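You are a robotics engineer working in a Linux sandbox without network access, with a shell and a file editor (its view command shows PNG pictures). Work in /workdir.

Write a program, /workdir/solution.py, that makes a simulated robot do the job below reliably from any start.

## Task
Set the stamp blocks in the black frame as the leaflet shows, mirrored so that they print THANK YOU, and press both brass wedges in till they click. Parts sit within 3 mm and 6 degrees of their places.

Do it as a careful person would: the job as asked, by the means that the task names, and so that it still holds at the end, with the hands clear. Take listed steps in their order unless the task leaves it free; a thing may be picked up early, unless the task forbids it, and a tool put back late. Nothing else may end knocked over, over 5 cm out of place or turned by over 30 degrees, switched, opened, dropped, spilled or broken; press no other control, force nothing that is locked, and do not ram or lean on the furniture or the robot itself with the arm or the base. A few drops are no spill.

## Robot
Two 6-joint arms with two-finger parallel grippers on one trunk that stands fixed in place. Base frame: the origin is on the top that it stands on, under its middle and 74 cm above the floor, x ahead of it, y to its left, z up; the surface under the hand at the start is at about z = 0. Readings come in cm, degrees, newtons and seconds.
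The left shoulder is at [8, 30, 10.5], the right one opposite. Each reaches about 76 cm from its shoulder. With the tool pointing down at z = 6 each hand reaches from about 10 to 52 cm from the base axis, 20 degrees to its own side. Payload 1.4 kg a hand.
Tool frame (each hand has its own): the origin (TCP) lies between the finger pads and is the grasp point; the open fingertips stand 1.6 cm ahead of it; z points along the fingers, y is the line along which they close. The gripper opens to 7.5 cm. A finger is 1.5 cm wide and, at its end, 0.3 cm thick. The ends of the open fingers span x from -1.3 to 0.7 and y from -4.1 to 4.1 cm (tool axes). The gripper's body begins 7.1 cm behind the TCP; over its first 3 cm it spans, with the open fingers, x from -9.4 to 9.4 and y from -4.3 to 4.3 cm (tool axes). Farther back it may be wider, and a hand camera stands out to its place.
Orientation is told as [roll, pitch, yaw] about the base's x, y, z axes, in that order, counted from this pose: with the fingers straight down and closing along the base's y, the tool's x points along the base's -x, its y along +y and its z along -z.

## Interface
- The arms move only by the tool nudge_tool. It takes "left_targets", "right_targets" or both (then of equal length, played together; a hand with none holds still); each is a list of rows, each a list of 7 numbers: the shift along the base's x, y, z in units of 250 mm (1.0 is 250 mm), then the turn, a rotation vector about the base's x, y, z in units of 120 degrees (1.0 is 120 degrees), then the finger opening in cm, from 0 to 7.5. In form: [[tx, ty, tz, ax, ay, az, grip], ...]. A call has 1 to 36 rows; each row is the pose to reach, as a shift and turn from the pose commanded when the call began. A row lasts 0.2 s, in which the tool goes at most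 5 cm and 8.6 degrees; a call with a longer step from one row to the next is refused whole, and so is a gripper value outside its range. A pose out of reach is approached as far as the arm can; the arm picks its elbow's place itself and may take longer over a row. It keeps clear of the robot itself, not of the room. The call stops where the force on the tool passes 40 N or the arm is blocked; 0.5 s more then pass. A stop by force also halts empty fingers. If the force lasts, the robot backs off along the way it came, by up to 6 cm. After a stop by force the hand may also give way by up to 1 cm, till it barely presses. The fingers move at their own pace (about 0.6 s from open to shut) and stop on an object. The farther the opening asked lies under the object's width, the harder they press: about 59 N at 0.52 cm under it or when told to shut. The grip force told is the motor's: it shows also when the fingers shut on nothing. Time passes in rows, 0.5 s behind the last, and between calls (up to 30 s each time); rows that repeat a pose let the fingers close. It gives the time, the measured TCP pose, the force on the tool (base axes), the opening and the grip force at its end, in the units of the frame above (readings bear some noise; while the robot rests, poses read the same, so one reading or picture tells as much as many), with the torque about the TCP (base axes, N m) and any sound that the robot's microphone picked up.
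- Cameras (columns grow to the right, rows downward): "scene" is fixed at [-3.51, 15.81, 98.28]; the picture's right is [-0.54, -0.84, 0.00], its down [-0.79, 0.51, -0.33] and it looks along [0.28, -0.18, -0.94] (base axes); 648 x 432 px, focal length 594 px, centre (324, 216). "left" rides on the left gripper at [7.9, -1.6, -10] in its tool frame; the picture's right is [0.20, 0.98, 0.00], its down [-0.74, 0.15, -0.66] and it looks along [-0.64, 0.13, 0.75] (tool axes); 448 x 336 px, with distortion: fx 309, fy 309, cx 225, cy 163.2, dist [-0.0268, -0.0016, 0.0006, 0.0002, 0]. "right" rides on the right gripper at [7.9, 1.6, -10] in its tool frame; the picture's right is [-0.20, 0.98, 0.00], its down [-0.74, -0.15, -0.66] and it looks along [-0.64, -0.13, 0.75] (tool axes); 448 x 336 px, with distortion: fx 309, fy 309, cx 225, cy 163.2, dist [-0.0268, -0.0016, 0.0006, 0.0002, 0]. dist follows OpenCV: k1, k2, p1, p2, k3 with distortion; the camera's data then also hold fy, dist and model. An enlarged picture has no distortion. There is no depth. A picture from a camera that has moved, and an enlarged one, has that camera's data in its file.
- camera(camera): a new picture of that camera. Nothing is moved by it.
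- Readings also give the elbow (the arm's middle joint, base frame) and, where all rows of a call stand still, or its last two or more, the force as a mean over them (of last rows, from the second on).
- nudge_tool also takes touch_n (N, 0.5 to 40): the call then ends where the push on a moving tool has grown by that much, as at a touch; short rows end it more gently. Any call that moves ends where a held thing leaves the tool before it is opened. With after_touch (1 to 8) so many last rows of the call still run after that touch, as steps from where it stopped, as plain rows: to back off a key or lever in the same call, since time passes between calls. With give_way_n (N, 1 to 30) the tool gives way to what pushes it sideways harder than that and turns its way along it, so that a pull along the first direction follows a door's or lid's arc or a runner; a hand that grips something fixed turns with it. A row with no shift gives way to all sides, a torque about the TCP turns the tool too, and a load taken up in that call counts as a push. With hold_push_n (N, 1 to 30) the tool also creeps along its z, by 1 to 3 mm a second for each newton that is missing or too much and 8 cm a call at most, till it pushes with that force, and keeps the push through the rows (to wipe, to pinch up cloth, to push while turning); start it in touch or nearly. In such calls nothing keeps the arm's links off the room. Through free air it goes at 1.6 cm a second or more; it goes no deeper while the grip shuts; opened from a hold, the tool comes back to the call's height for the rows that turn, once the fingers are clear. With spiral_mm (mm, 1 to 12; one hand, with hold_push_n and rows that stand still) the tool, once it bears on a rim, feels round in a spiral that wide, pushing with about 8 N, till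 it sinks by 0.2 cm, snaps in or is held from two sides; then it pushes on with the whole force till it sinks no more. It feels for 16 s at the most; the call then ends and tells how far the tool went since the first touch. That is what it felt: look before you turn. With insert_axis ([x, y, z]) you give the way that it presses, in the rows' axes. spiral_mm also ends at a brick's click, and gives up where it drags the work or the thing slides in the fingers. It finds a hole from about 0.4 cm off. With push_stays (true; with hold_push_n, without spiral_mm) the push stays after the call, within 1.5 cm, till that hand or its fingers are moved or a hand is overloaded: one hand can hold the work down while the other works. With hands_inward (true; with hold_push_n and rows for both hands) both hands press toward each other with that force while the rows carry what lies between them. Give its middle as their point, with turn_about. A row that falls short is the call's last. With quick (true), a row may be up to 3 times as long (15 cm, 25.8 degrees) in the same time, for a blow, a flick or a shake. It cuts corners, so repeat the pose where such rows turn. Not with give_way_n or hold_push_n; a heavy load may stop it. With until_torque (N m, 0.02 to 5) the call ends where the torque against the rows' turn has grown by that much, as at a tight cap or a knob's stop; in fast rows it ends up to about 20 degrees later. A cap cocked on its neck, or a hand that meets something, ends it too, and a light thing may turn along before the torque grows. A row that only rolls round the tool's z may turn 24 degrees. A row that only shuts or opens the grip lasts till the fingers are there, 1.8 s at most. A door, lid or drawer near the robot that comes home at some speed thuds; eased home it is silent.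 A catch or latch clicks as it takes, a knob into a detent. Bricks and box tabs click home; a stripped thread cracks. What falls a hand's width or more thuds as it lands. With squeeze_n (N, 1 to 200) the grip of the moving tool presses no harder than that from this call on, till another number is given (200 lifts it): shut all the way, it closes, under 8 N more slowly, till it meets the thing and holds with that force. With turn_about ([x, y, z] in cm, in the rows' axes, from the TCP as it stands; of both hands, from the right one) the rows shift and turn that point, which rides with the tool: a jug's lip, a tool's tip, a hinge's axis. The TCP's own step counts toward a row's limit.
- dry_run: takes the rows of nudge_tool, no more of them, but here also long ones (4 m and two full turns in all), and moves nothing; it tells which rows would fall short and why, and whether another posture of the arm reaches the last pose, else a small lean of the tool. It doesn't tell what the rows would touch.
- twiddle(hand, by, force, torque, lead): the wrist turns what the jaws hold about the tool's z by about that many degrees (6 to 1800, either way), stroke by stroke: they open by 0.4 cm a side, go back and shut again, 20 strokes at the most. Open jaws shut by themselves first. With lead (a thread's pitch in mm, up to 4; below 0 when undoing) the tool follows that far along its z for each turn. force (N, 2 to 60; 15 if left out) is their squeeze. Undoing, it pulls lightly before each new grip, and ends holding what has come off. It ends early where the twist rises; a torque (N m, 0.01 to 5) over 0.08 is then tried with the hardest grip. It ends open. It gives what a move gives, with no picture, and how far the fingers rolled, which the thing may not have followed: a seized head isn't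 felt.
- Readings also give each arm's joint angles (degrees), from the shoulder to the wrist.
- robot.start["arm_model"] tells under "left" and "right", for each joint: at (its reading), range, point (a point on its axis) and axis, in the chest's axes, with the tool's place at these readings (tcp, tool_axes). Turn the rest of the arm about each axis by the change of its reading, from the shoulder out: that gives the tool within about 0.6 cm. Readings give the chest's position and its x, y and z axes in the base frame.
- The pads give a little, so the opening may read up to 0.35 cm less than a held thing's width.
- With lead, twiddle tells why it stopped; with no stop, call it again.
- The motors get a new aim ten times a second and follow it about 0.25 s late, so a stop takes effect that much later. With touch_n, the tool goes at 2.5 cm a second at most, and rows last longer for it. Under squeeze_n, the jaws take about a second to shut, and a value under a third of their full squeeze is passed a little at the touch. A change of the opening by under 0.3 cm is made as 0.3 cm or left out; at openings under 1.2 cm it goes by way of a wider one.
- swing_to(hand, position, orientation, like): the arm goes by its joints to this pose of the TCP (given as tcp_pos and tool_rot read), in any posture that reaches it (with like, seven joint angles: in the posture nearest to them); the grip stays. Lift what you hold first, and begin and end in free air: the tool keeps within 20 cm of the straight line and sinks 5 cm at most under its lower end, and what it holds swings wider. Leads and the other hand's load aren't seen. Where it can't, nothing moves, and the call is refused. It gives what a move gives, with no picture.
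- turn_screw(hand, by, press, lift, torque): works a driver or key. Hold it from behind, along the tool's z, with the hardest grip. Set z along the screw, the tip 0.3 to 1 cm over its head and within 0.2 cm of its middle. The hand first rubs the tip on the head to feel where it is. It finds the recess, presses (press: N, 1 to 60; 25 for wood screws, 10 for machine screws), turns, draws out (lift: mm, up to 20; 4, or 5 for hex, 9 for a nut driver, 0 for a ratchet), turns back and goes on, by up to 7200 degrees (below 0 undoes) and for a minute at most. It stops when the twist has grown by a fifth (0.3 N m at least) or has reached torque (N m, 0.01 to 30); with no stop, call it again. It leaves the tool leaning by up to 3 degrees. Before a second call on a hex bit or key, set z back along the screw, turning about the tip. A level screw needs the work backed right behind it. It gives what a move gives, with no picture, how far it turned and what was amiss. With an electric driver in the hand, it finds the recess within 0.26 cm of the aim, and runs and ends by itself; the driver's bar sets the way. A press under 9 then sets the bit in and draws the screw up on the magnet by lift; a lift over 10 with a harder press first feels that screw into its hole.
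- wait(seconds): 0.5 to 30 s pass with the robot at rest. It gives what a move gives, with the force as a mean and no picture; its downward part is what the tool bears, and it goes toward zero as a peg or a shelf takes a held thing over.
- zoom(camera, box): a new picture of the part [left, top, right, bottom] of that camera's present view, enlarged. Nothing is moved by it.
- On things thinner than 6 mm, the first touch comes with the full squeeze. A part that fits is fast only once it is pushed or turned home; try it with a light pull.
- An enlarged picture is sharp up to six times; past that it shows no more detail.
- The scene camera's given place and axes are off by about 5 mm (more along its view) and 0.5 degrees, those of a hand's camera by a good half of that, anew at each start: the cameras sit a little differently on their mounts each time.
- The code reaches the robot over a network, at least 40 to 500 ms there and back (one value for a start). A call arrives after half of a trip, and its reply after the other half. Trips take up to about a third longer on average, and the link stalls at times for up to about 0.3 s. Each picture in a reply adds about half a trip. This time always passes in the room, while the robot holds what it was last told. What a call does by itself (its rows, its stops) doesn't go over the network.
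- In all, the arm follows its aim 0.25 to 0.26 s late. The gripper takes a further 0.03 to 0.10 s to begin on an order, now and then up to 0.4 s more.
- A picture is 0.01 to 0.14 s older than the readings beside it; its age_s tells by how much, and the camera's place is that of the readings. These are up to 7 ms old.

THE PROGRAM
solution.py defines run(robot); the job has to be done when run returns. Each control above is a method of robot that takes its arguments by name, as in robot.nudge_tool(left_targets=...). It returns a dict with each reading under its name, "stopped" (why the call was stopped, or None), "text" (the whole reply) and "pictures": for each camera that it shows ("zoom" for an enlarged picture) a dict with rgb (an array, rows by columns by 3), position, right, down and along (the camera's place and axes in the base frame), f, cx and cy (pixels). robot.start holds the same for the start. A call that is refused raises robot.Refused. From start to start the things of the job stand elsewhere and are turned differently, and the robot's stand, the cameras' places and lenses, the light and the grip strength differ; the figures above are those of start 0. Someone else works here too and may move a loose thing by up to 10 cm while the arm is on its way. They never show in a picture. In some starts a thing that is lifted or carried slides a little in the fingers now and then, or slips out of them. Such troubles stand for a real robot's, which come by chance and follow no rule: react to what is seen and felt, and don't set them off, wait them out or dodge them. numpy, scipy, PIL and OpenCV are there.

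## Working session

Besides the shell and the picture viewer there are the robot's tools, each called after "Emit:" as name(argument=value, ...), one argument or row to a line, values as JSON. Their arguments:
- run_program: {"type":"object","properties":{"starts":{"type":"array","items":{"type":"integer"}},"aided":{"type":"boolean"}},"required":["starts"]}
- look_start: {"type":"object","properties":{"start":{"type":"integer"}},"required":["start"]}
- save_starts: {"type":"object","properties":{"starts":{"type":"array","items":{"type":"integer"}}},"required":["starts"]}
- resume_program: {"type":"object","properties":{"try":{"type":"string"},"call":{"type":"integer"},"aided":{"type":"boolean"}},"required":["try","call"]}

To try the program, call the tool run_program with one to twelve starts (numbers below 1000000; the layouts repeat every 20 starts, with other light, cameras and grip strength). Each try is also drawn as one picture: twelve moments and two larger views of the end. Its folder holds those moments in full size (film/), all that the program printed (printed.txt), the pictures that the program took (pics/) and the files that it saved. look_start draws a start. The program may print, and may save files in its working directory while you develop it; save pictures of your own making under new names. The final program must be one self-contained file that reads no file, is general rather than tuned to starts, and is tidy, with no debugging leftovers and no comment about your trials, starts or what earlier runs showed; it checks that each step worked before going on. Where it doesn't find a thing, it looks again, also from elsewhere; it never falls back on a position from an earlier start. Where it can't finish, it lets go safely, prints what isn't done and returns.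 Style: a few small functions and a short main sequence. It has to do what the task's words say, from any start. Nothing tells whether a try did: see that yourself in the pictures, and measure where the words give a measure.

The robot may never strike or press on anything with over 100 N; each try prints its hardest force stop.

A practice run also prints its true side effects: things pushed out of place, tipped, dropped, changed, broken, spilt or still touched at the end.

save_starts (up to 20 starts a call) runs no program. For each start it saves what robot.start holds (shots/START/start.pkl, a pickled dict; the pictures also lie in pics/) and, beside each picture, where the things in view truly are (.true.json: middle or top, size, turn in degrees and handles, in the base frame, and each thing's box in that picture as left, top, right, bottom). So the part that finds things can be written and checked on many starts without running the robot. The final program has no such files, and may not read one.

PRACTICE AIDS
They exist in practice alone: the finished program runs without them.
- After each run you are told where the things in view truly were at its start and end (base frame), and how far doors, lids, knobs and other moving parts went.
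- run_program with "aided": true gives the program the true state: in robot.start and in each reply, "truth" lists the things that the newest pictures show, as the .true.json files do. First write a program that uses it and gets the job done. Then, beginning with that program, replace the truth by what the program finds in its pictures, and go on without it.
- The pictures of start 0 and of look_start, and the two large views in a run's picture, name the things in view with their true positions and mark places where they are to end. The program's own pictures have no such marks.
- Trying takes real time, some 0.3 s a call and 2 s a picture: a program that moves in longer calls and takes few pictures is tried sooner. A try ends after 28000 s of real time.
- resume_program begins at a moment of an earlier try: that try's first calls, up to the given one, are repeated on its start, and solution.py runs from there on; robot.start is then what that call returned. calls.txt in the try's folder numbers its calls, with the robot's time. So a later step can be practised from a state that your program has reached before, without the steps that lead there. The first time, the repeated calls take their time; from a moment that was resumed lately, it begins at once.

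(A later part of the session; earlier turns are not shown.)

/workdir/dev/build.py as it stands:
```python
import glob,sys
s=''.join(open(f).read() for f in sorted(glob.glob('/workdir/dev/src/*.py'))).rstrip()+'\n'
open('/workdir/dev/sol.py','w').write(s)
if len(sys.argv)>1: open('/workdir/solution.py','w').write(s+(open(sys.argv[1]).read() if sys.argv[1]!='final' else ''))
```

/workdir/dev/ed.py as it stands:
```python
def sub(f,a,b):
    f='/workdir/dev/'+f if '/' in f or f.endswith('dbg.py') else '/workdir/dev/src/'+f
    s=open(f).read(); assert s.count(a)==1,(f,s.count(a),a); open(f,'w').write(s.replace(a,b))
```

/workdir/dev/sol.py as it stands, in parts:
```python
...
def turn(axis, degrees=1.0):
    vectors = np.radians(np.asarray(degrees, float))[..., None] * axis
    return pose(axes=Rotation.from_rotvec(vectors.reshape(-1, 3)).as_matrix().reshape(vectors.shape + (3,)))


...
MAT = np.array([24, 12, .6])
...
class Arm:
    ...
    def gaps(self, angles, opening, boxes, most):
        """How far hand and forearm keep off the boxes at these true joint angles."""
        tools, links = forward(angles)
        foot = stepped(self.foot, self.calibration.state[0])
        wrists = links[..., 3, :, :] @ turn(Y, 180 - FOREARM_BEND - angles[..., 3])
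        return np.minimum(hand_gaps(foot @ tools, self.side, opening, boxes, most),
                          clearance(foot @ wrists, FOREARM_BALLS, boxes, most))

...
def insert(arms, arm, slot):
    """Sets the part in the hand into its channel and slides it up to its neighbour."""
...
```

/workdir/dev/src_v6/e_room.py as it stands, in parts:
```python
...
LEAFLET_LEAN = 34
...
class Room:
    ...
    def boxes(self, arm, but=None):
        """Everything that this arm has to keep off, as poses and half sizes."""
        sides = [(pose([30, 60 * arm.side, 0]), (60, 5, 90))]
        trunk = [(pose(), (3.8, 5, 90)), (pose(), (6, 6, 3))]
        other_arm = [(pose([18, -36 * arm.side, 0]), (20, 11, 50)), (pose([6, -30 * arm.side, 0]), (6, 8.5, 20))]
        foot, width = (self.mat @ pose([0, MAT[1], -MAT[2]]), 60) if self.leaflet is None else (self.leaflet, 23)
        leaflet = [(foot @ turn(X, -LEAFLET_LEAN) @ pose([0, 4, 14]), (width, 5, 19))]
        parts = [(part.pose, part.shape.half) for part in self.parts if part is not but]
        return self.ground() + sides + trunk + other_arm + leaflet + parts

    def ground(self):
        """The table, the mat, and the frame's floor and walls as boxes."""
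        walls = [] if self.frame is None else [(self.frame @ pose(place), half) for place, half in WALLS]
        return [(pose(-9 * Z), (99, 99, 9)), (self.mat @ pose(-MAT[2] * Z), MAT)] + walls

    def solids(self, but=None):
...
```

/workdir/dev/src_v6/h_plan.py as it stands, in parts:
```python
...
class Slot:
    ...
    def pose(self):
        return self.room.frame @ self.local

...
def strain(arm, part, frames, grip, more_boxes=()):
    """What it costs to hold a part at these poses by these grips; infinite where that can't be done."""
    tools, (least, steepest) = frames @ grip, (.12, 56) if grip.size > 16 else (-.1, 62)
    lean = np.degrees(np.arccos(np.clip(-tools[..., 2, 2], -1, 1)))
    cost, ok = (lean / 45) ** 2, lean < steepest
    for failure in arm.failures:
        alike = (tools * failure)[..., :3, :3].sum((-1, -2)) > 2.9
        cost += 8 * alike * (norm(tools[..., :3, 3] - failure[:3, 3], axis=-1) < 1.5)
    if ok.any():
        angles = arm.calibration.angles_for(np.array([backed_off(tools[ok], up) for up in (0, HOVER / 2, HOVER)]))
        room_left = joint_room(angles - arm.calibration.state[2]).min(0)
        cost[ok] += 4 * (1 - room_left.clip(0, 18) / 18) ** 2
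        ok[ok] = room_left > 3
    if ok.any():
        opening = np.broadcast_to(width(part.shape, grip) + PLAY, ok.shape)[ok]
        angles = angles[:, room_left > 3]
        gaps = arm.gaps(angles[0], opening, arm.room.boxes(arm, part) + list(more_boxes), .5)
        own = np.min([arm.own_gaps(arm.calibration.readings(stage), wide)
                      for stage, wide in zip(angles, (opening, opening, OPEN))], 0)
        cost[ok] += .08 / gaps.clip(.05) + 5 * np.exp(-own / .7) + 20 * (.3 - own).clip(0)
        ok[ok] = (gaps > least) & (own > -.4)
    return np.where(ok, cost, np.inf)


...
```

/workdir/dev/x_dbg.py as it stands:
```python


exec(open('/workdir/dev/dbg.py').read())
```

```bash
cd /workdir/dev && cat > /tmp/e1.py <<'EOF'
import sys; sys.path.insert(0,'/workdir/dev')
from ed import sub
sub('e_room.py', """        foot, width = (self.mat @ pose([0, MAT[1], -MAT[2]]), 60) if self.leaflet is None else (self.leaflet, 23)
        leaflet = [(foot @ turn(X, -LEAFLET_LEAN) @ pose([0, 4, 14]), (width, 5, 19))]
        parts = [(part.pose, part.shape.half) for part in self.parts if part is not but]
        return self.ground() + sides + trunk + other_arm + leaflet + parts
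""", """        parts = [(part.pose, part.shape.half) for part in self.parts if part is not but]
        return self.ground() + sides + trunk + other_arm + [self.leaflet_box()] + parts

    def leaflet_box(self):
        \"\"\"The leaning leaflet with a margin before it; until it is found, all that lies behind the mat.\"\"\"
        foot, width = (self.mat @ pose([0, MAT[1], -MAT[2]]), 60) if self.leaflet is None else (self.leaflet, 23)
        return foot @ turn(X, -LEAFLET_LEAN) @ pose([0, 3.5, 14]), (width, 5, 19)
""")
sub('h_plan.py', """        cost[ok] += .08 / gaps.clip(.05) + 5 * np.exp(-own / .7) + 20 * (.3 - own).clip(0)
""", """        cost[ok] += .08 / gaps.clip(.05) + 5 * np.exp(-own / .7) + 20 * (.3 - own).clip(0)
        cost[ok] += 2 * (2 - arm.gaps(angles[0], opening, [arm.room.leaflet_box()], 2))
""")
EOF
python3 /tmp/e1.py && cd /workdir && python3 dev/build.py && cd dev && (time OMP_NUM_THREADS=1 OPENBLAS_NUM_THREADS=1 python3 t_plan.py) 2>&1 | cut -c1-400
```

```text
{np.float64(0.8): 648, np.float64(0.65): 648}
0 wedge l0>0 r-36>54 | U l0>0 l0>0 | Y l0>0 l0>0 | heart r-0>0 l50>-40 r30>30 | wedge l-0>0 r-36>54
1 K l15>15 l15>15 | A l15>15 r30>30 | T l-0>0 r30>30 | wedge l41>-30 r30>30 | Y l0>0 l0>0 | wedge l0>0 r-36>54
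2 N l15>15 l0>0 | H l-20>-15 l50>-40 l0>0 | wedge l-36>50 l0>0 | wedge l27>0 r-36>54
3 N l-0>0 l0>0 | wedge l50>-40 l0>0 | heart r15>15 l0>0 | wedge r50>-40 l0>0
4 K r15>15 r-36>54 r15>15 | A l-0>0 r30>30 | H l-0>0 r30>30 | wedge l0>0 r50>-40 | U l15>15 r30>30 | Y r-36>54 r30>30 | wedge l21>15 r-36>54
5 N r15>15 r30>30 | T l-36>54 r30>30 | wedge l25>-15 r50>-40 | O l-0>0 r30>30 | heart r-0>0 r30>30 | wedge r-0>0 r-36>54
6 N l0>0 l0>0 | H l-0>0 l0>0 | T l-36>-36 l0>0 | wedge l-15>-15 r-36>54 | heart r-36>54 l0>0 | wedge l0>0 r-36>54
7 H l-0>0 r30>30 | wedge l-0>0 r-36>54 | O r-5>15 r30>30 | Y l0>0 l0>0 | heart r15>15 r30>30 | wedge l-36>54 r30>30
8 A r15>15 l0>0 | wedge l12>-15 r-36>54 | Y r-36>54 l0>0
9 A r15>15 l50>-40 l0>0 | wedge l-0>0 l-36>54 l0>0 | U l15>15 l0>0 | Y l15>15 l0>0 | wedge l32>-36 l0>0
10 N r-0>0 l0>0 | A r15>15 l0>0 | T l0>0 r30>30 | wedge l-26>30 l54>-36 r30>30 | flower r-36>54 l0>0 | O r0>0 l0>0 | wedge l50>-40 r30>30
11 N r0>0 r30>30 | T l0>0 l-36>54 r30>30 | wedge l-26>0 r-36>54 | O r-18>-15 r-40>50 r30>30 | Y r-36>-36 r30>30 | wedge r-0>0 r-36>54
12 K l15>15 r-40>50 r15>15 | N r-0>0 l0>0 | A r15>15 r30>30 | T l-0>0 r30>30 | wedge r15>15 r-36>54 | O r0>0 l0>0 | Y l0>0 l-40>50 l0>0 | heart r0>0 r30>30
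13 N r30>30 l-36>54 r30>30 | T l-0>0 r30>30 | wedge l45>-40 r36>36 | Y r-0>0 r30>30 | heart r0>0 r30>30 | wedge r-0>0 r-36>54
14 K l0>0 r0>0 | T r0>0 r30>30 | wedge l-0>0 r-36>54 | Y r0>0 r30>30
15 K r-0>0 r15>15 | H l0>0 r30>30 | wedge l30>30 r-36>54 | O r-0>0 r30>30 | heart r-0>0 r30>30 | wedge l-0>0 r-36>54
16 K l0>0 l-40>50 | N r15>15 l0>0 | H l-36>54 l0>0 | T l-30>-30 l50>-40 l0>0 | wedge l-4>30 r-36>54 | Y r-0>0 r-36>54
17 T l0>0 r30>30 | wedge l30>30 r-36>54 | U l-0>0 l0>0 | Y r15>15 l0>0 | heart r-0>0 r30>30 | wedge r0>0 r-36>54
18 A l0>0 l0>0 | wedge l15>15 r-36>54 | O l0>0 l0>0 | Y r-0>0 l0>0 | heart r-0>0 l0>0 | wedge r0>0 l-36>54 l0>0
19 N l15>15 l0>0 | wedge l0>0 l-36>54 r30>30 | heart r0>0 r30>30 | wedge r22>-15 r-36>54
[114  97  14] 3.5239938661787247 21.322521448135376

real	7m8.753s
user	13m15.159s
sys	0m33.998s
```

```bash
cd /workdir && cp -r dev/src dev/src_v7 && python3 dev/build.py dev/x_dbg.py
```

```text
(no output)
```

Emit:
run_program(
  starts=[106,53,23,34,50,51,55,56,57,58,59,45],
  aided=true,
)

```text
start 106: the program ran to its end; ended at 1065 s after 552 calls; force stops 0; side effects: none; picture: runs/025_start106/film.png
truly, at the start (base frame, cm): letter block middle [37.4, -12.0, 1.3], turned -106.0 degrees; letter block middle [32.2, 10.4, 1.9], turned 139.0 degrees; letter block middle [30.3, -2.6, 1.9], turned -24.0 degrees; letter block middle [20.3, 18.4, 1.9], turned 122.0 degrees; letter block middle [15.7, 22.7, 1.9], turned -129.0 degrees; flower block middle [7.9, -18.2, 1.0], turned 97.0 degrees; letter block middle [27.0, 7.8, 1.9], turned -102.0 degrees; letter block middle [16.7, -10.0, 1.9], turned -51.0 degrees; letter block middle [21.5, -24.1, 1.9], turned 169.0 degrees; heart block middle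 [31.9, -26.6, 0.8], turned 135.0 degrees; brass wedge middle [11.4, 20.1, 1.3], turned -142.0 degrees; brass wedge middle [15.0, 11.7, 1.3], turned -45.0 degrees; leaflet middle [52.8, -2.9, 13.3], turned -98.0 degrees; craft mat middle [22.5, -1.0, 0.3], turned -90.0 degrees; stamp frame middle [21.0, -1.0, 1.7], turned -90.0 degrees
truly, at the end (base frame, cm): letter block middle [23.1, 3.0, 2.9], turned -90.0 degrees; letter block middle [23.1, 1.4, 2.9], turned -90.0 degrees; letter block middle [23.1, -0.2, 2.9], turned -90.0 degrees; letter block middle [23.1, -1.8, 2.9], turned -90.0 degrees; letter block middle [23.1, -3.4, 2.9], turned -90.0 degrees; flower block middle [18.9, 3.0, 2.9], turned 90.0 degrees; letter block middle [18.8, 1.4, 2.9], turned -90.0 degrees; letter block middle [18.8, -0.2, 2.9], turned -90.0 degrees; letter block middle [18.8, -1.8, 2.9], turned -90.0 degrees; heart block middle [18.8, -3.4, 2.9], turned -90.0 degrees; brass wedge middle [18.8, -5.0, 2.8], turned -91.0 degrees; brass wedge middle [23.1, -5.0, 2.8], turned -91.0 degrees; stamp frame middle [21.0, -0.9, 1.7], turned -90.0 degrees; craft mat middle [22.5, -1.0, 0.3], turned -90.0 degrees; leaflet middle [52.8, -2.9, 13.3], turned -98.0 degrees
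flower: the hand was stopped
flower: the hand was stopped

start 53: the program ran to its end; ended at 927 s after 487 calls; force stops 0; side effects: none; picture: runs/025_start53/film.png
truly, at the start (base frame, cm): letter block middle [40.6, 1.5, 1.9], turned 143.0 degrees; letter block middle [47.8, -15.2, 0.8], turned 84.0 degrees; letter block middle [35.3, -10.5, 1.9], turned 135.0 degrees; letter block middle [34.1, 8.3, 1.9], turned 32.0 degrees; letter block middle [39.1, 27.4, 1.3], turned 72.0 degrees; flower block middle [42.0, -24.9, 1.9], turned 137.0 degrees; letter block middle [46.7, 13.3, 1.3], turned -116.0 degrees; letter block middle [23.3, 11.8, 1.9], turned -10.0 degrees; letter block middle [31.6, -22.1, 1.9], turned -9.0 degrees; heart block middle [28.0, -15.3, 1.9], turned 81.0 degrees; brass wedge middle [29.4, 24.1, 0.9], turned 90.0 degrees; brass wedge middle [23.3, -10.1, 1.3], turned 69.0 degrees; stamp frame middle [31.0, -1.0, 1.7], turned -90.0 degrees; craft mat middle [32.5, -1.0, 0.3], turned -90.0 degrees; leaflet middle [59.6, -0.3, 13.3], turned -91.0 degrees
truly, at the end (base frame, cm): letter block middle [33.1, 3.0, 2.9], turned -90.0 degrees; letter block middle [33.1, 1.4, 2.9], turned -90.0 degrees; letter block middle [33.1, -0.2, 2.9], turned -90.0 degrees; letter block middle [33.1, -1.8, 2.9], turned -90.0 degrees; letter block middle [33.1, -3.4, 2.9], turned -90.0 degrees; flower block middle [28.8, 3.0, 2.9], turned -90.0 degrees; letter block middle [28.8, 1.4, 2.9], turned -90.0 degrees; letter block middle [28.8, -0.2, 2.9], turned -90.0 degrees; letter block middle [28.8, -1.8, 2.9], turned -90.0 degrees; heart block middle [28.8, -3.4, 2.9], turned -90.0 degrees; brass wedge middle [33.1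, -5.0, 2.8], turned -90.0 degrees; brass wedge middle [28.8, -5.0, 2.8], turned -91.0 degrees; stamp frame middle [31.0, -0.9, 1.7], turned -90.0 degrees; craft mat middle [32.5, -1.0, 0.3], turned -90.0 degrees
H: the part has slid in the fingers

start 23: the program ran to its end; ended at 893 s after 474 calls; force stops 0; side effects: none; picture: runs/025_start23/film.png
truly, at the start (base frame, cm): letter block middle [37.2, 8.7, 1.9], turned -63.0 degrees; letter block middle [35.0, -1.0, 1.9], turned 116.0 degrees; letter block middle [38.5, 23.9, 1.9], turned -89.0 degrees; letter block middle [18.0, -6.0, 1.9], turned 35.0 degrees; letter block middle [33.9, 26.9, 1.9], turned 22.0 degrees; flower block middle [25.9, -13.7, 1.9], turned 106.0 degrees; letter block middle [32.9, -7.7, 1.9], turned -47.0 degrees; letter block middle [23.8, -4.8, 1.9], turned 10.0 degrees; heart block middle [22.2, -12.8, 1.9], turned 97.0 degrees; brass wedge middle [16.9, 15.9, 1.3], turned 99.0 degrees; brass wedge middle [20.2, 12.5, 1.3], turned -88.0 degrees; leaflet middle [58.4, 8.3, 13.3], turned -79.0 degrees; craft mat middle [27.5, 4.0, 0.3], turned -90.0 degrees; stamp frame middle [26.0, 4.0, 1.7], turned -90.0 degrees
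truly, at the end (base frame, cm): letter block middle [28.2, 8.0, 2.9], turned -90.0 degrees; letter block middle [28.1, 6.4, 2.9], turned -90.0 degrees; letter block middle [28.2, 4.8, 2.9], turned -90.0 degrees; letter block middle [28.1, 3.2, 2.9], turned -90.0 degrees; letter block middle [28.1, 1.6, 2.9], turned -91.0 degrees; flower block middle [23.9, 8.0, 2.9], turned 90.0 degrees; letter block middle [23.8, 6.4, 2.9], turned -90.0 degrees; letter block middle [23.9, 4.8, 2.9], turned -90.0 degrees; letter block middle [23.9, 3.2, 2.9], turned -90.0 degrees; heart block middle [23.9, 1.6, 2.9], turned -90.0 degrees; brass wedge middle [28.1, 0.0, 2.8], turned -90.0 degrees; brass wedge middle [23.8, 0.0, 2.8], turned -89.0 degrees; stamp frame middle [26.0, 4.1, 1.7], turned -90.0 degrees; craft mat middle [27.5, 4.0, 0.3], turned -90.0 degrees; leaflet middle [58.4, 8.3, 13.3], turned -79.0 degrees
O: the part is not where it was

start 34: the program ran to its end; ended at 824 s after 454 calls; force stops 0; side effects: none; picture: runs/025_start34/film.png
truly, at the start (base frame, cm): letter block middle [38.6, 10.1, 1.9], turned 140.0 degrees; letter block middle [40.4, 5.0, 1.6], turned -127.0 degrees; letter block middle [40.9, -7.7, 1.3], turned 174.0 degrees; letter block middle [24.8, 16.2, 1.9], turned -95.0 degrees; letter block middle [21.0, -18.9, 1.9], turned -113.0 degrees; flower block middle [17.4, 6.0, 1.9], turned 162.0 degrees; letter block middle [39.3, -13.5, 1.9], turned -116.0 degrees; letter block middle [30.8, -28.9, 1.9], turned -88.0 degrees; letter block middle [16.2, -20.8, 1.9], turned 81.0 degrees; heart block middle [27.3, -17.7, 1.9], turned -79.0 degrees; brass wedge middle [24.3, 8.5, 1.3], turned 37.0 degrees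; brass wedge middle [19.3, 17.2, 1.3], turned 16.0 degrees; craft mat middle [27.5, -6.0, 0.3], turned -90.0 degrees; stamp frame middle [26.0, -6.0, 1.7], turned -90.0 degrees; leaflet middle [55.1, -0.6, 13.3], turned -96.0 degrees
truly, at the end (base frame, cm): letter block middle [28.1, -2.0, 2.9], turned -90.0 degrees; letter block middle [28.1, -3.6, 2.9], turned -90.0 degrees; letter block middle [28.1, -5.2, 2.9], turned -90.0 degrees; letter block middle [28.1, -6.8, 2.9], turned -90.0 degrees; letter block middle [28.1, -8.4, 2.9], turned -90.0 degrees; flower block middle [23.8, -2.0, 2.9], turned -90.0 degrees; letter block middle [23.8, -3.6, 2.9], turned -90.0 degrees; letter block middle [23.8, -5.2, 2.9], turned -90.0 degrees; letter block middle [23.8, -6.8, 2.9], turned -90.0 degrees; heart block middle [23.8, -8.4, 2.9], turned -90.0 degrees; brass wedge middle [28.1, -10.0, 2.8], turned -91.0 degrees; brass wedge middle [23.8, -10.0, 2.8], turned -91.0 degrees; stamp frame middle [26.0, -5.9, 1.7], turned -90.0 degrees; craft mat middle [27.5, -6.0, 0.3], turned -90.0 degrees

start 50: the program ran to its end; ended at 1203 s after 513 calls; force stops 0; side effects: none; picture: runs/025_start50/film.png
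truly, at the start (base frame, cm): letter block middle [41.4, 9.8, 1.3], turned -45.0 degrees; letter block middle [37.6, -19.5, 1.9], turned 94.0 degrees; letter block middle [38.3, -9.2, 1.9], turned 6.0 degrees; letter block middle [23.8, 9.9, 1.9], turned -19.0 degrees; letter block middle [23.4, 18.9, 1.9], turned 116.0 degrees; flower block middle [13.7, -18.2, 0.8], turned 130.0 degrees; letter block middle [35.3, -0.1, 1.9], turned 179.0 degrees; letter block middle [34.7, -23.2, 1.9], turned 26.0 degrees; letter block middle [25.7, -27.8, 0.8], turned 83.0 degrees; heart block middle [18.8, -3.3, 1.9], turned 9.0 degrees; brass wedge middle [14.9, 22.3, 1.1], turned -151.0 degrees; brass wedge middle [28.2, 11.6, 1.3], turned -33.0 degrees; leaflet middle [55.3, -2.4, 13.3], turned -93.0 degrees; craft mat middle [27.5, -1.0, 0.3], turned -90.0 degrees; stamp frame middle [26.0, -1.0, 1.7], turned -90.0 degrees
truly, at the end (base frame, cm): letter block middle [28.1, 3.0, 2.9], turned -90.0 degrees; letter block middle [28.1, 1.4, 2.9], turned -90.0 degrees; letter block middle [28.1, -0.2, 2.9], turned -90.0 degrees; letter block middle [28.1, -1.8, 2.9], turned -90.0 degrees; letter block middle [28.1, -3.4, 2.9], turned -90.0 degrees; flower block middle [23.8, 3.0, 2.9], turned -90.0 degrees; letter block middle [23.8, 1.4, 2.9], turned -90.0 degrees; letter block middle [23.8, -0.2, 2.9], turned -90.0 degrees; letter block middle [23.9, -1.8, 2.9], turned -90.0 degrees; heart block middle [23.9, -3.4, 2.9], turned -90.0 degrees; brass wedge middle [23.8, -5.0, 2.8], turned -90.0 degrees; brass wedge middle [28.1, -5.0, 2.8], turned -90.0 degrees; stamp frame middle [26.0, -0.9, 1.7], turned -90.0 degrees; craft mat middle [27.5, -1.0, 0.3], turned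 -90.0 degrees
wedge: the part is not where it was

start 51: the program ran to its end; ended at 1092 s after 487 calls; force stops 0; side effects: none; picture: runs/025_start51/film.png
truly, at the start (base frame, cm): letter block middle [31.1, -27.8, 1.9], turned -116.0 degrees; letter block middle [34.0, -14.7, 1.9], turned 87.0 degrees; letter block middle [33.2, -22.0, 1.9], turned 125.0 degrees; letter block middle [18.5, -3.5, 1.9], turned -157.0 degrees; letter block middle [13.6, 11.0, 0.8], turned -108.0 degrees; flower block middle [22.1, -20.5, 1.9], turned 93.0 degrees; letter block middle [38.6, -12.2, 1.9], turned 142.0 degrees; letter block middle [13.5, -23.9, 1.0], turned 70.0 degrees; letter block middle [16.8, -29.3, 1.9], turned 110.0 degrees; heart block middle [27.3, -26.7, 1.9], turned -1.0 degrees; brass wedge middle [23.4, -27.1, 1.3], turned 160.0 degrees; brass wedge middle [35.1, 13.4, 1.1], turned 90.0 degrees; craft mat middle [27.5, -11.0, 0.3], turned -90.0 degrees; stamp frame middle [26.0, -11.0, 1.7], turned -90.0 degrees; leaflet middle [56.7, -1.4, 13.3], turned -74.0 degrees
truly, at the end (base frame, cm): letter block middle [28.1, -7.0, 2.9], turned -90.0 degrees; letter block middle [28.1, -8.6, 2.9], turned -90.0 degrees; letter block middle [28.1, -10.2, 2.9], turned -90.0 degrees; letter block middle [28.1, -11.8, 2.9], turned -90.0 degrees; letter block middle [28.1, -13.4, 2.9], turned -90.0 degrees; flower block middle [23.8, -7.0, 2.9], turned 90.0 degrees; letter block middle [23.8, -8.6, 2.9], turned -90.0 degrees; letter block middle [23.8, -10.2, 2.9], turned -90.0 degrees; letter block middle [23.8, -11.8, 2.9], turned -90.0 degrees; heart block middle [23.8, -13.4, 2.9], turned -90.0 degrees; brass wedge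 middle [28.1, -15.0, 2.8], turned -90.0 degrees; brass wedge middle [23.8, -15.0, 2.8], turned -90.0 degrees; stamp frame middle [26.0, -10.9, 1.7], turned -90.0 degrees; craft mat middle [27.5, -11.0, 0.3], turned -90.0 degrees

start 55: the program ran to its end; ended at 1005 s after 432 calls; force stops 0; side effects: none; picture: runs/025_start55/film.png
truly, at the start (base frame, cm): letter block middle [36.3, -15.9, 1.9], turned 74.0 degrees; letter block middle [34.9, 5.8, 1.9], turned -143.0 degrees; letter block middle [45.5, -25.5, 1.3], turned -173.0 degrees; letter block middle [23.5, 5.9, 1.9], turned 130.0 degrees; letter block middle [21.6, -20.2, 1.9], turned -178.0 degrees; flower block middle [31.1, -18.2, 1.9], turned -92.0 degrees; letter block middle [40.2, 6.1, 1.9], turned -175.0 degrees; letter block middle [23.8, -9.9, 1.9], turned 33.0 degrees; letter block middle [44.9, -31.8, 0.8], turned -78.0 degrees; heart block middle [26.4, -22.4, 1.9], turned -20.0 degrees; brass wedge middle [28.6, 7.6, 1.3], turned -68.0 degrees; brass wedge middle [31.2, 16.3, 1.3], turned 133.0 degrees; stamp frame middle [31.0, -6.0, 1.7], turned -90.0 degrees; craft mat middle [32.5, -6.0, 0.3], turned -90.0 degrees; leaflet middle [61.8, -0.2, 13.3], turned -100.0 degrees
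truly, at the end (base frame, cm): letter block middle [33.1, -2.0, 2.9], turned -90.0 degrees; letter block middle [33.1, -3.6, 2.9], turned -90.0 degrees; letter block middle [33.1, -5.2, 2.9], turned -90.0 degrees; letter block middle [33.1, -6.8, 2.9], turned -90.0 degrees; letter block middle [33.1, -8.4, 2.9], turned -90.0 degrees; flower block middle [28.8, -2.0, 2.9], turned -90.0 degrees; letter block middle [28.8, -3.6, 2.9], turned -90.0 degrees; letter block middle [28.8, -5.2, 2.9], turned -90.0 degrees; letter block middle [28.8, -6.8, 2.9], turned -90.0 degrees; heart block middle [28.8, -8.4, 2.9], turned -90.0 degrees; brass wedge middle [33.1, -10.0, 2.8], turned -91.0 degrees; brass wedge middle [28.8, -10.0, 2.8], turned -90.0 degrees; stamp frame middle [31.0, -5.9, 1.7], turned -90.0 degrees; craft mat middle [32.5, -6.0, 0.3], turned -90.0 degrees

start 56: the program ran to its end; ended at 1135 s after 558 calls; force stops 0; side effects: none; picture: runs/025_start56/film.png
truly, at the start (base frame, cm): letter block middle [40.6, -10.5, 1.9], turned 28.0 degrees; letter block middle [43.8, -3.5, 1.9], turned -32.0 degrees; letter block middle [36.3, 18.3, 1.9], turned 93.0 degrees; letter block middle [27.5, 35.1, 1.0], turned 24.0 degrees; letter block middle [18.4, 30.3, 1.0], turned 82.0 degrees; flower block middle [28.3, -7.4, 1.9], turned -33.0 degrees; letter block middle [42.5, 15.2, 1.9], turned 48.0 degrees; letter block middle [31.2, 22.3, 1.9], turned -74.0 degrees; letter block middle [18.3, -6.8, 0.8], turned -157.0 degrees; heart block middle [32.8, -13.6, 1.9], turned -107.0 degrees; brass wedge middle [20.0, -0.8, 1.1], turned -175.0 degrees; brass wedge middle [24.2, 24.0, 1.3], turned 88.0 degrees; stamp frame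 middle [31.0, 9.0, 1.7], turned -90.0 degrees; craft mat middle [32.5, 9.0, 0.3], turned -90.0 degrees; leaflet middle [61.6, 9.0, 13.3], turned -91.0 degrees
truly, at the end (base frame, cm): letter block middle [33.1, 13.0, 2.9], turned -90.0 degrees; letter block middle [33.1, 11.4, 2.9], turned -90.0 degrees; letter block middle [33.1, 9.8, 2.9], turned -90.0 degrees; letter block middle [33.1, 8.2, 2.9], turned -90.0 degrees; letter block middle [33.1, 6.6, 2.9], turned -90.0 degrees; flower block middle [28.9, 13.0, 2.9], turned -90.0 degrees; letter block middle [28.9, 11.4, 2.9], turned -90.0 degrees; letter block middle [28.9, 9.8, 2.9], turned -90.0 degrees; letter block middle [28.8, 8.2, 2.9], turned -90.0 degrees; heart block middle [28.8, 6.6, 2.9], turned -90.0 degrees; brass wedge middle [33.1, 5.0, 2.8], turned -90.0 degrees; brass wedge middle [28.8, 5.0, 2.8], turned -90.0 degrees; stamp frame middle [31.0, 9.1, 1.7], turned -90.0 degrees; craft mat middle [32.5, 9.0, 0.3], turned -90.0 degrees

start 57: the program ran to its end; ended at 851 s after 455 calls; force stops 0; side effects: none; picture: runs/025_start57/film.png
truly, at the start (base frame, cm): letter block middle [39.3, -6.9, 1.9], turned -173.0 degrees; letter block middle [35.3, 10.7, 1.9], turned -120.0 degrees; letter block middle [42.4, -22.6, 1.9], turned 109.0 degrees; letter block middle [22.4, 18.0, 1.9], turned -113.0 degrees; letter block middle [31.0, 20.5, 1.9], turned -152.0 degrees; flower block middle [33.1, -24.6, 1.9], turned 21.0 degrees; letter block middle [39.1, 17.3, 1.9], turned -177.0 degrees; letter block middle [22.9, -11.6, 1.9], turned -83.0 degrees; letter block middle [23.5, -18.9, 1.9], turned -29.0 degrees; heart block middle [28.0, -18.6,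 1.9], turned 30.0 degrees; brass wedge middle [24.3, 22.3, 1.3], turned 20.0 degrees; brass wedge middle [33.7, -11.7, 1.3], turned -42.0 degrees; stamp frame middle [31.0, -1.0, 1.7], turned -90.0 degrees; craft mat middle [32.5, -1.0, 0.3], turned -90.0 degrees; leaflet middle [59.3, 3.5, 13.3], turned -87.0 degrees
truly, at the end (base frame, cm): letter block middle [33.1, 3.0, 2.9], turned -90.0 degrees; letter block middle [33.1, 1.4, 2.9], turned -90.0 degrees; letter block middle [33.1, -0.2, 2.9], turned -90.0 degrees; letter block middle [33.1, -1.8, 2.9], turned -90.0 degrees; letter block middle [33.1, -3.4, 2.9], turned -90.0 degrees; flower block middle [28.8, 3.0, 2.9], turned 90.0 degrees; letter block middle [28.8, 1.4, 2.9], turned -90.0 degrees; letter block middle [28.8, -0.2, 2.9], turned -90.0 degrees; letter block middle [28.8, -1.8, 2.9], turned -90.0 degrees; heart block middle [28.8, -3.4, 2.9], turned -90.0 degrees; brass wedge middle [33.1, -5.0, 2.8], turned -90.0 degrees; brass wedge middle [28.8, -5.0, 2.8], turned -91.0 degrees; stamp frame middle [31.0, -1.0, 1.7], turned -90.0 degrees; craft mat middle [32.5, -1.0, 0.3], turned -90.0 degrees

start 58: the program ran to its end; ended at 848 s after 442 calls; force stops 0; side effects: none; picture: runs/025_start58/film.png
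truly, at the start (base frame, cm): letter block middle [32.8, -7.8, 1.9], turned 162.0 degrees; letter block middle [28.6, 7.6, 1.9], turned 159.0 degrees; letter block middle [31.1, 15.2, 1.9], turned 114.0 degrees; letter block middle [18.2, 16.7, 1.9], turned -112.0 degrees; letter block middle [16.9, 11.8, 1.9], turned 19.0 degrees; flower block middle [18.3, -9.5, 1.9], turned -86.0 degrees; letter block middle [37.1, -3.1, 1.3], turned -142.0 degrees; letter block middle [23.7, 18.0, 1.9], turned 97.0 degrees; letter block middle [15.0, -11.2, 1.9], turned 173.0 degrees; heart block middle [33.2, -24.7, 1.9], turned 2.0 degrees; brass wedge middle [20.1, -18.7, 1.3], turned -81.0 degrees; brass wedge middle [10.6, 9.9, 1.3], turned -145.0 degrees; leaflet middle [52.0, 2.5, 13.3], turned -96.0 degrees; craft mat middle [22.5, -1.0, 0.3], turned -90.0 degrees; stamp frame middle [21.0, -1.0, 1.7], turned -90.0 degrees
truly, at the end (base frame, cm): letter block middle [23.1, 3.0, 2.9], turned -90.0 degrees; letter block middle [23.1, 1.4, 2.9], turned -90.0 degrees; letter block middle [23.1, -0.2, 2.9], turned -90.0 degrees; letter block middle [23.1, -1.8, 2.9], turned -90.0 degrees; letter block middle [23.1, -3.4, 2.9], turned -90.0 degrees; flower block middle [18.8, 3.0, 2.9], turned -90.0 degrees; letter block middle [18.8, 1.4, 2.9], turned -90.0 degrees; letter block middle [18.8, -0.2, 2.9], turned -90.0 degrees; letter block middle [18.8, -1.8, 2.9], turned -90.0 degrees; heart block middle [18.8, -3.5, 2.9], turned -90.0 degrees; brass wedge middle [18.8, -5.0, 2.8], turned -90.0 degrees; brass wedge middle [23.1, -5.1, 2.8], turned -90.0 degrees; stamp frame middle [20.9, -1.0, 1.7], turned -90.0 degrees; craft mat middle [22.5, -1.0, 0.3], turned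 -90.0 degrees

start 59: the program ran to its end; ended at 1330 s after 760 calls; force stops 16, the hardest at 42 N; side effects: none; picture: runs/025_start59/film.png
truly, at the start (base frame, cm): letter block middle [33.6, 13.3, 1.9], turned -79.0 degrees; letter block middle [34.0, -4.0, 1.9], turned 89.0 degrees; letter block middle [35.7, 9.0, 1.9], turned -165.0 degrees; letter block middle [26.0, 15.9, 1.9], turned -16.0 degrees; letter block middle [28.9, 8.3, 1.9], turned 33.0 degrees; letter block middle [35.9, 17.0, 1.9], turned -75.0 degrees; letter block middle [18.6, -9.8, 1.9], turned 168.0 degrees; letter block middle [29.3, -24.3, 1.9], turned 19.0 degrees; heart block middle [21.3, -14.9, 1.9], turned -32.0 degrees; brass wedge middle [15.1, -17.4, 1.1], turned 180.0 degrees; brass wedge middle [27.3, 21.9, 1.3], turned 143.0 degrees; leaflet middle [53.1, 0.3, 13.3], turned -85.0 degrees; craft mat middle [27.5, -1.0, 0.3], turned -90.0 degrees; stamp frame middle [26.0, -1.0, 1.7], turned -90.0 degrees
truly, at the end (base frame, cm): letter block middle [28.1, 3.0, 2.9], turned -90.0 degrees; letter block middle [28.1, 1.4, 2.9], turned -90.0 degrees; letter block middle [28.1, -0.2, 2.9], turned -90.0 degrees; letter block middle [28.1, -1.8, 2.9], turned -90.0 degrees; letter block middle [28.1, -3.4, 2.9], turned -90.0 degrees; flower block middle [23.8, 3.1, 2.9], turned 90.0 degrees; letter block middle [23.8, 1.5, 2.9], turned -90.0 degrees; letter block middle [23.8, -0.1, 2.9], turned -90.0 degrees; letter block middle [23.8, -1.7, 2.9], turned -90.0 degrees; heart block middle [23.8, -3.3, 2.9], turned -90.0 degrees; brass wedge middle [28.1, -5.0, 2.8], turned -91.0 degrees; brass wedge middle [23.9, -4.8, 2.8], turned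 -90.0 degrees; stamp frame middle [26.0, -0.9, 1.7], turned -90.0 degrees; craft mat middle [27.5, -1.0, 0.3], turned -90.0 degrees
wedge: the hand was stopped
wedge: the hand was stopped
wedge: the hand was stopped
wedge: the hand was stopped
wedge: the hand was stopped
wedge: the hand was stopped
wedge: the hand was stopped
wedge: the hand was stopped
wedge: the hand was stopped
wedge: the hand was stopped
wedge: the hand was stopped
wedge: the hand was stopped
wedge: the hand was stopped
wedge: the hand was stopped
wedge: the hand was stopped
wedge: the hand was stopped
Not done: wedge (the wedge could not be set)

start 45: the program ran to its end; ended at 941 s after 477 calls; force stops 0; side effects: none; picture: runs/025_start45/film.png
truly, at the start (base frame, cm): letter block middle [41.6, -18.6, 1.3], turned 87.0 degrees; letter block middle [38.6, -4.2, 1.9], turned 6.0 degrees; letter block middle [35.5, 1.9, 1.9], turned 166.0 degrees; letter block middle [18.8, -8.8, 1.9], turned -99.0 degrees; flower block middle [15.6, 10.9, 1.9], turned 103.0 degrees; letter block middle [34.3, -2.0, 1.9], turned 129.0 degrees; letter block middle [28.2, 10.5, 1.9], turned 130.0 degrees; letter block middle [26.4, -24.4, 1.9], turned 110.0 degrees; heart block middle [38.2, -28.8, 1.9], turned 77.0 degrees; brass wedge middle [16.3, 5.5, 1.3], turned -144.0 degrees; brass wedge middle [26.0, 18.5, 1.1], turned 112.0 degrees; leaflet middle [56.6, -6.0, 13.3], turned -94.0 degrees; craft mat middle [27.5, -6.0, 0.3], turned -90.0 degrees; stamp frame middle [26.0, -6.0, 1.7], turned -90.0 degrees
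truly, at the end (base frame, cm): letter block middle [28.1, -2.0, 2.9], turned -90.0 degrees; letter block middle [28.1, -3.6, 2.9], turned -90.0 degrees; letter block middle [28.1, -5.2, 2.9], turned -90.0 degrees; letter block middle [28.1, -6.8, 2.9], turned -90.0 degrees; letter block middle [28.1, -8.4, 2.9], turned -90.0 degrees; flower block middle [23.8, -2.0, 2.9], turned 90.0 degrees; letter block middle [23.8, -3.6, 2.9], turned -90.0 degrees; letter block middle [23.8, -5.2, 2.9], turned -90.0 degrees; letter block middle [23.8, -6.8, 2.9], turned -90.0 degrees; heart block middle [23.8, -8.4, 2.9], turned -90.0 degrees; brass wedge middle [23.8, -10.0, 2.8], turned -92.0 degrees; brass wedge middle [28.1, -10.0, 2.8], turned -91.0 degrees; stamp frame middle [26.0, -5.9, 1.7], turned -90.0 degrees; craft mat middle [27.5, -6.0, 0.3], turned -90.0 degrees; leaflet middle [56.6, -6.0, 13.3], turned -94.0 degrees
```

```bash
cd /workdir; grep -c leant runs/025*/dbg.txt; grep -n "====" runs/025_start59/dbg.txt; awk '/==== advance wedge/{n++} n==2' runs/025_start59/dbg.txt | cut -c1-200 | head -150
```

```text
runs/025_start106/dbg.txt:0
runs/025_start23/dbg.txt:0
runs/025_start34/dbg.txt:0
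runs/025_start45/dbg.txt:0
runs/025_start50/dbg.txt:0
runs/025_start51/dbg.txt:0
runs/025_start53/dbg.txt:0
runs/025_start55/dbg.txt:0
runs/025_start56/dbg.txt:0
runs/025_start57/dbg.txt:0
runs/025_start58/dbg.txt:0
runs/025_start59/dbg.txt:0
29:  67   107  ==== advance K cpu 21
48:  90   150  ==== advance N cpu 24
78: 132   226  ==== advance A cpu 32
97: 155   268  ==== advance H cpu 34
116: 175   306  ==== advance T cpu 39
146: 215   380  ==== advance wedge cpu 47
189: 279   534  ==== lock wedge cpu 95
198: 288   548  ==== advance flower cpu 96
217: 307   576  ==== advance U cpu 98
236: 327   612  ==== advance O cpu 101
267: 369   695  ==== advance Y cpu 109
297: 407   772  ==== advance heart cpu 117
327: 444   839  ==== advance wedge cpu 125
358: 485   936  ==== lock wedge cpu 153
 444   839  ==== advance wedge cpu 125
 444   839    examine wedge [27.9  21.62  1.25] up[ 1. -0. -0.] ev[1.84 1.21 0.17 1.18]
 444   839    take wedge [27.9  21.62  1.25] up[ 1. -0. -0.] ev[1.84 1.21 0.17 1.18]
 444   839     grip left lean 0 pad [ 0.33 -0.    0.  ] axis 1 [-23.   8. 119.  53.  -0. -15.]
 448   852     measure known m 3.34 sh 1.00 wedge [27.86 21.64  1.25] up[ 1.  0. -0.] ev[3.48 2.3  1.73 2.59] err [ 0.12 -0.01 -0.05] yaw -141/144.0 tilt 90/90
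 448   852     grip left lean 0 pad [0.33 0.   0.  ] axis 1 [-23.   8. 119.  53.  -0. -15.]
 451   862     reach 1 [ 0.03 -0.   -0.01  0.    0.1   0.01]
 453   865    taken left opening 1.85
 453   865    place (array([32.89, 14.71,  1.25]), array([1., 0., 0.]), 'lean 0')
 453   865    put_down
 456   872     see_load True change [-0.18  0.17  0.05 -0.1   0.83  0.14] err [ 0.28 -0.02 -0.13] yaw -12/-32.0 tilt 89/90
 462   880     measure known m 3.43 sh 1.00 wedge [32.82 14.69  1.25] up[ 1.  0. -0.] ev[5.25 3.45 3.35 4.05] err [ 0.13  0.09 -0.05] yaw -116/157.0 tilt 90/90
 462   880    examine wedge [32.82 14.69  1.25] up[ 1.  0. -0.] ev[5.25 3.45 3.35 4.05]
 462   880    take wedge [32.82 14.69  1.25] up[ 1.  0. -0.] ev[5.25 3.45 3.35 4.05]
 462   880     grip right lean -36 pad [0.33 0.   0.76] axis 1 [ 77.  46.  77.  48. -34. 106.]
 467   899     measure known m 2.34 sh 1.00 wedge [32.73 14.61  1.25] up[ 1.  0. -0.] ev[6.   4.39 4.21 5.03] err [ 0.04  0.   -0.05] yaw -173/157.0 tilt 90/90
 467   899     grip right lean -36 pad [0.33 0.   0.76] axis 1 [ 77.  45.  78.  48. -34. 106.]
 471   910     reach 2 [ 0.04 -0.04  0.04 -0.2  -0.01  0.02]
 473   912    taken right opening 1.85
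 473   912    place slot
 473   912    insert right lean 54
 475   919     frame sup 1.89 sh 0.55 [ 0.08  0.07 -0.05] err [0.03 0.11 0.  ] yaw -90/-90.0 tilt 0/0
 476   919     see_load True change [0.19 0.05 0.01 0.12 0.29 0.02] err [0.1  0.03 0.01] yaw -90/-90.0 tilt 1/180
 477   922      at [ 0.55  0.23  2.91  8.42 -0.33  0.11] F [ 0.4  0.7 -0.2] 8 
 478   924      at [0.53 0.14 1.42 7.67 0.04 0.1 ] F [-0.2 -1.  -0.1] 3 
 479   925      at [ 0.61  0.18  1.38  7.79 -0.32 -0.07] F [ 0.4  0.4 -1.4] 2 
 480   926      at [ 0.43  0.3   1.69  8.17 -0.    0.2 ] F [ 0.1  0.6 -0.4] 2 
 481   932     at [ 0.23 -0.06 -0.13  0.09 -0.48 -0.28] F [-1.5 -1.4 -0.3] 27 
 482   933     at [ 0.14  0.01  0.02  0.12 -0.07 -0.28] F [ 0.2  0.1 -0.4] 3 
 483   934     tip [-0.13  0.01  0.74] F [ 0.2 -0.1 -1.3] 1 
 485   936    check True wedge TRUE err [ 0.08  0.05 -0.05] yaw -90/-90.0 tilt 0/180
 485   936  ==== lock wedge cpu 153
 485   936   press
 487   939    frame sup 0.62 sh 0.74 [-0.06 -0.07 -0.19] err [0.07 0.04 0.  ] yaw -90/-90.0 tilt 0/0
 488   941    tip [0.47 0.11 4.24] F [ 1.9 -0.6 -0.7] 1 
 489   943     tip [ 0.59 -0.04  1.75] F [-3.1  2.1  1.1] 5 
 490   944    tip [ 0.62 -0.09  1.12] F [-0.5  0.6  1.5] 3 
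 491   946    tip [ 0.48 -0.19  0.96] F [-0.9  1.3 16.1] 5 
 492   947    tip [ 0.45 -0.2   0.89] F [ 0.8  0.  21.9] 3 
 493   948    tip [ 0.55 -0.28  0.73] F [ 0.8  1.5 27.6] 3 
 494   949    tip [ 0.59 -0.33  0.37] F [ 1.2  0.4 32.1] 3 
 495   950    STOPPED stopped in row 3 (right hand): the force on the tool passed its limit at 41 N (the readings are from after the stop); the commanded pose is now the measured one
 495   950    TROUBLE in nudge the hand was stopped
 495   950   press
 500   959    frame sup 4.80 sh 0.70 [-0.04 -0.02  0.02] err [0.03 0.01 0.  ] yaw -90/-90.0 tilt 0/0
 501   961    tip [-0.17 -0.07  3.02] F [-1.3  0.8  0.5] 1 
 502   962     tip [ 0.02 -0.03  1.86] F [ 1.1 -0.7  0.5] 3 
 503   963     tip [0.12 0.07 1.78] F [ 0.2 -1.3 -0.4] 2 
 504   964    tip [0.15 0.07 1.11] F [ 1.8 -1.3  1.2] 3 
 505   966    tip [0.09 0.09 0.96] F [-1.   1.7 16.2] 5 
 506   967    tip [0.13 0.12 0.9 ] F [-0.9  0.7 22.4] 3 
 507   968    tip [0.21 0.03 0.66] F [ 2.1 -0.4 26.4] 3 
 508   970    tip [ 0.31 -0.02  0.38] F [-0.1  1.6 32.9] 3 
 509   971    STOPPED stopped in row 3 (right hand): the force on the tool passed its limit at 40 N (the readings are from after the stop); the commanded pose is now the measured one
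 509   971    TROUBLE in nudge the hand was stopped
 509   971   press
 515   981    frame sup 0.88 sh 0.73 [0.04 0.03 0.04] err [0.07 0.04 0.  ] yaw -90/-90.0 tilt 0/0
 516   983    tip [0.36 0.31 2.96] F [-1.  -0.  -0.2] 1 
 517   984     tip [0.58 0.13 1.87] F [-0.2  0.6  0.3] 3 
 518   985    tip [ 0.65 -0.04  1.14] F [-0.3  0.3  3.1] 3 
 519   987    tip [ 0.56 -0.1   0.97] F [ 0.8  0.  16.3] 5 
 520   988    tip [ 0.48 -0.14  0.89] F [ 0.8  0.9 22.1] 3 
 521   989    tip [ 0.59 -0.14  0.72] F [ 1.4 -1.  28.2] 3 
 522   990    tip [ 0.65 -0.28  0.37] F [ 2.8  0.  31.7] 3 
 523   992    STOPPED stopped in row 3 (right hand): the force on the tool passed its limit at 42 N (the readings are from after the stop); the commanded pose is now the measured one
 523   992    TROUBLE in nudge the hand was stopped
 523   992   press
 528  1001    frame sup 4.78 sh 0.70 [-0.03 -0.02 -0.04] err [-0.07  0.02  0.  ] yaw -90/-90.0 tilt 0/0
 529  1002    tip [-0.18 -0.08  3.1 ] F [ 0.1  0.1 -0.4] 1 
 530  1004     tip [ 0.01 -0.05  1.81] F [-0.8 -0.2  0.5] 3 
 531  1004     tip [0.22 0.   1.85] F [-1.1 -0.   0.9] 2 
 532  1006    tip [0.19 0.04 1.12] F [ 0.6 -0.4  1.6] 3 
 533  1007    tip [0.22 0.12 0.96] F [ 0.2  1.3 15.8] 5 
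 534  1008    tip [0.22 0.1  0.87] F [ 0.4  0.9 21.9] 3 
 535  1010    tip [ 0.36 -0.04  0.66] F [ 1.8  1.  27.6] 3 
 536  1011    tip [ 0.39 -0.06  0.35] F [-0.1  1.6 32.6] 3 
 537  1012    STOPPED stopped in row 3 (right hand): the force on the tool passed its limit at 41 N (the readings are from after the stop); the commanded pose is now the measured one
 537  1012    TROUBLE in nudge the hand was stopped
 537  1012   press
 543  1022    frame sup 1.39 sh 0.74 [ 0.05  0.02 -0.  ] err [-0.02  0.04  0.  ] yaw -90/-90.0 tilt 0/0
 544  1024    tip [0.4  0.24 2.96] F [-1.7  2.2 -0.2] 1 
 545  1025     tip [0.6  0.13 1.84] F [ 1.3 -0.5  1.4] 3 
 546  1026    tip [ 0.6  -0.07  1.13] F [-0.   0.2  1.9] 3 
 547  1028    tip [ 0.53 -0.11  0.99] F [ 0.4  0.5 15. ] 5 
 548  1029    tip [ 0.51 -0.1   0.9 ] F [-0.5  0.3 22.1] 3 
 549  1030    tip [ 0.61 -0.22  0.72] F [ 0.3  0.9 28. ] 3 
 550  1032    tip [ 0.62 -0.28  0.38] F [-0.9  0.2 32.2] 3 
 551  1033    tip [ 0.62 -0.25  0.31] F [ 2.  -0.4 37.5] 3 
 553  1036   press
 555  1037    frame sup 2.67 sh 0.74 [ 0.02  0.01 -0.04] err [0.   0.06 0.  ] yaw -90/-90.0 tilt 0/0
 556  1039    tip [0.6  0.01 4.22] F [ 0.7 -1.3 -0.9] 1 
 557  1041     tip [0.54 0.08 1.91] F [0.1 0.9 1.1] 5 
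 558  1042    tip [ 0.55 -0.05  1.15] F [-2.6  1.6  4.4] 4 
 559  1044    tip [ 0.49 -0.13  0.96] F [ 1.6  0.8 14.4] 5 
 560  1045    tip [ 0.45 -0.12  0.91] F [ 0.1  2.2 22.6] 3 
 561  1046    tip [ 0.56 -0.21  0.71] F [ 0.3 -0.2 26.8] 3 
 562  1047    tip [ 0.6  -0.27  0.3 ] F [ 1.4 -0.6 30.6] 3 
 563  1048    STOPPED stopped in row 3 (right hand): the force on the tool passed its limit at 41 N (the readings are from after the stop); the commanded pose is now the measured one
 563  1048    TROUBLE in nudge the hand was stopped
 563  1048   press
 569  1059    frame sup 3.85 sh 0.72 [-0.07 -0.03  0.09] err [-0.07 -0.07  0.  ] yaw -90/-90.0 tilt 0/0
 570  1061    tip [-0.36 -0.11  2.86] F [ 0.1 -0.8  1.2] 1 
 571  1062     tip [0.09 0.09 1.63] F [-1.5  0.5 -0.2] 3 
 572  1063     tip [0.03 0.11 1.85] F [ 0.5 -1.2  0.1] 2 
 573  1064     tip [ 0.19 -0.03  1.85] F [-0.3  0.4  0. ] 2 
 574  1065    tip [0.16 0.18 1.13] F [-1.6 -0.3  2.9] 3 
 575  1066    tip [0.15 0.15 0.99] F [ 0.3  1.3 16.6] 5 
 576  1068    tip [0.16 0.17 0.92] F [ 1.8  0.4 22.6] 3 
 577  1069    tip [0.3  0.02 0.7 ] F [ 1.7  0.5 27.5] 3 
 578  1070    tip [ 0.35 -0.01  0.38] F [ 0.1  0.8 32.3] 3 
 579  1071    STOPPED stopped in row 3 (right hand): the force on the tool passed its limit at 42 N (the readings are from after the stop); the commanded pose is now the measured one
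 579  1071    TROUBLE in nudge the hand was stopped
 579  1071   press
 585  1082    frame sup 0.96 sh 0.74 [ 0.05  0.03 -0.01] err [-0.01 -0.04  0.  ] yaw -90/-90.0 tilt 0/0
 586  1083    tip [0.46 0.37 3.07] F [0.7 0.5 0.5] 1 
 587  1085     tip [0.66 0.09 1.56] F [ 1.4 -0.9  0.1] 3 
 588  1086     tip [0.66 0.1  1.62] F [ 0.5 -0.2 -1.3] 2 
 589  1086     tip [0.54 0.   1.75] F [ 0.5  0.6 -1.2] 2 
 590  1088    tip [0.51 0.02 1.14] F [-2.2  0.5  2.3] 3 
 591  1089    tip [ 0.4  -0.09  0.97] F [-0.1  0.2 17.8] 5 
 592  1090    tip [ 0.36 -0.1   0.88] F [-1.1  1.  24.1] 3 
 593  1092    tip [ 0.47 -0.2   0.6 ] F [ 1.  -0.7 28.8] 3 
 594  1093    tip [ 0.5  -0.24  0.37] F [ 1.9  0.  33. ] 3 
 595  1094    STOPPED stopped in row 3 (right hand): the force on the tool passed its limit at 41 N (the readings are from after the stop); the commanded pose is now the measured one
 595  1094    TROUBLE in nudge the hand was stopped
 595  1094   press
 601  1104    frame sup 4.45 sh 0.71 [-0.04 -0.02  0.02] err [-0.06 -0.06  0.  ] yaw -90/-90.0 tilt 0/0
 602  1106    tip [-0.21 -0.12  2.94] F [ 0.3 -1.4 -0.7] 1 
 603  1107     tip [-0.05  0.02  1.88] F [-1.2 -0.4  0.1] 3 
 604  1108     tip [0.26 0.03 1.84] F [-1.1 -0.4  0.4] 2 
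 605  1109    tip [0.21 0.06 1.13] F [-0.7  0.6  1.4] 3 
 606  1111    tip [0.23 0.12 0.97] F [ 1.9  1.1 16.5] 5 
 607  1112    tip [0.24 0.13 0.89] F [ 1.5  0.1 21.5] 3 
 608  1113    tip [0.37 0.   0.7 ] F [ 1.8  0.8 28.4] 3 
 609  1114    tip [ 0.42 -0.01  0.37] F [ 0.9  1.  31. ] 3 
 610  1116    tip [ 0.42 -0.02  0.32] F [ 0.8  1.  35.9] 3 
 612  1119   press
 614  1120    frame sup 3.18 sh 0.41 [ 0.03  0.01 -0.  ] err [-0.03 -0.05  0.  ] yaw -90/-90.0 tilt 0/0
 615  1122    tip [-0.    0.25  4.31] F [ 1.7  0.4 -0.4] 1 
 616  1123     tip [ 0.14 -0.03  1.82] F [-0.7 -0.3  0.2] 5 
 617  1124    tip [ 0.29 -0.01  1.16] F [0.7 0.2 2.6] 3 
 618  1126    tip [ 0.23 -0.02  0.96] F [ 4.  -2.2 13.7] 5 
 619  1128    tip [ 0.24 -0.01  0.89] F [ 0.4  2.3 24.1] 3 
 620  1129    tip [ 0.3  -0.01  0.68] F [ 1.  -1.1 27.2] 3 
 621  1130    tip [ 0.41 -0.14  0.31] F [ 1.4  0.8 31.8] 3 
 622  1131    STOPPED stopped in row 3 (right hand): the force on the tool passed its limit at 40 N (the readings are from after the stop); the commanded pose is now the measured one
 622  1131    TROUBLE in nudge the hand was stopped
 622  1131   press
 628  1142    frame sup 0.75 sh 0.74 [-0.    0.01  0.1 ] err [-0.03 -0.04  0.  ] yaw -90/-90.0 tilt 0/0
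 629  1144    tip [0.47 0.27 2.94] F [ 0.4  0.  -0.9] 1 
```

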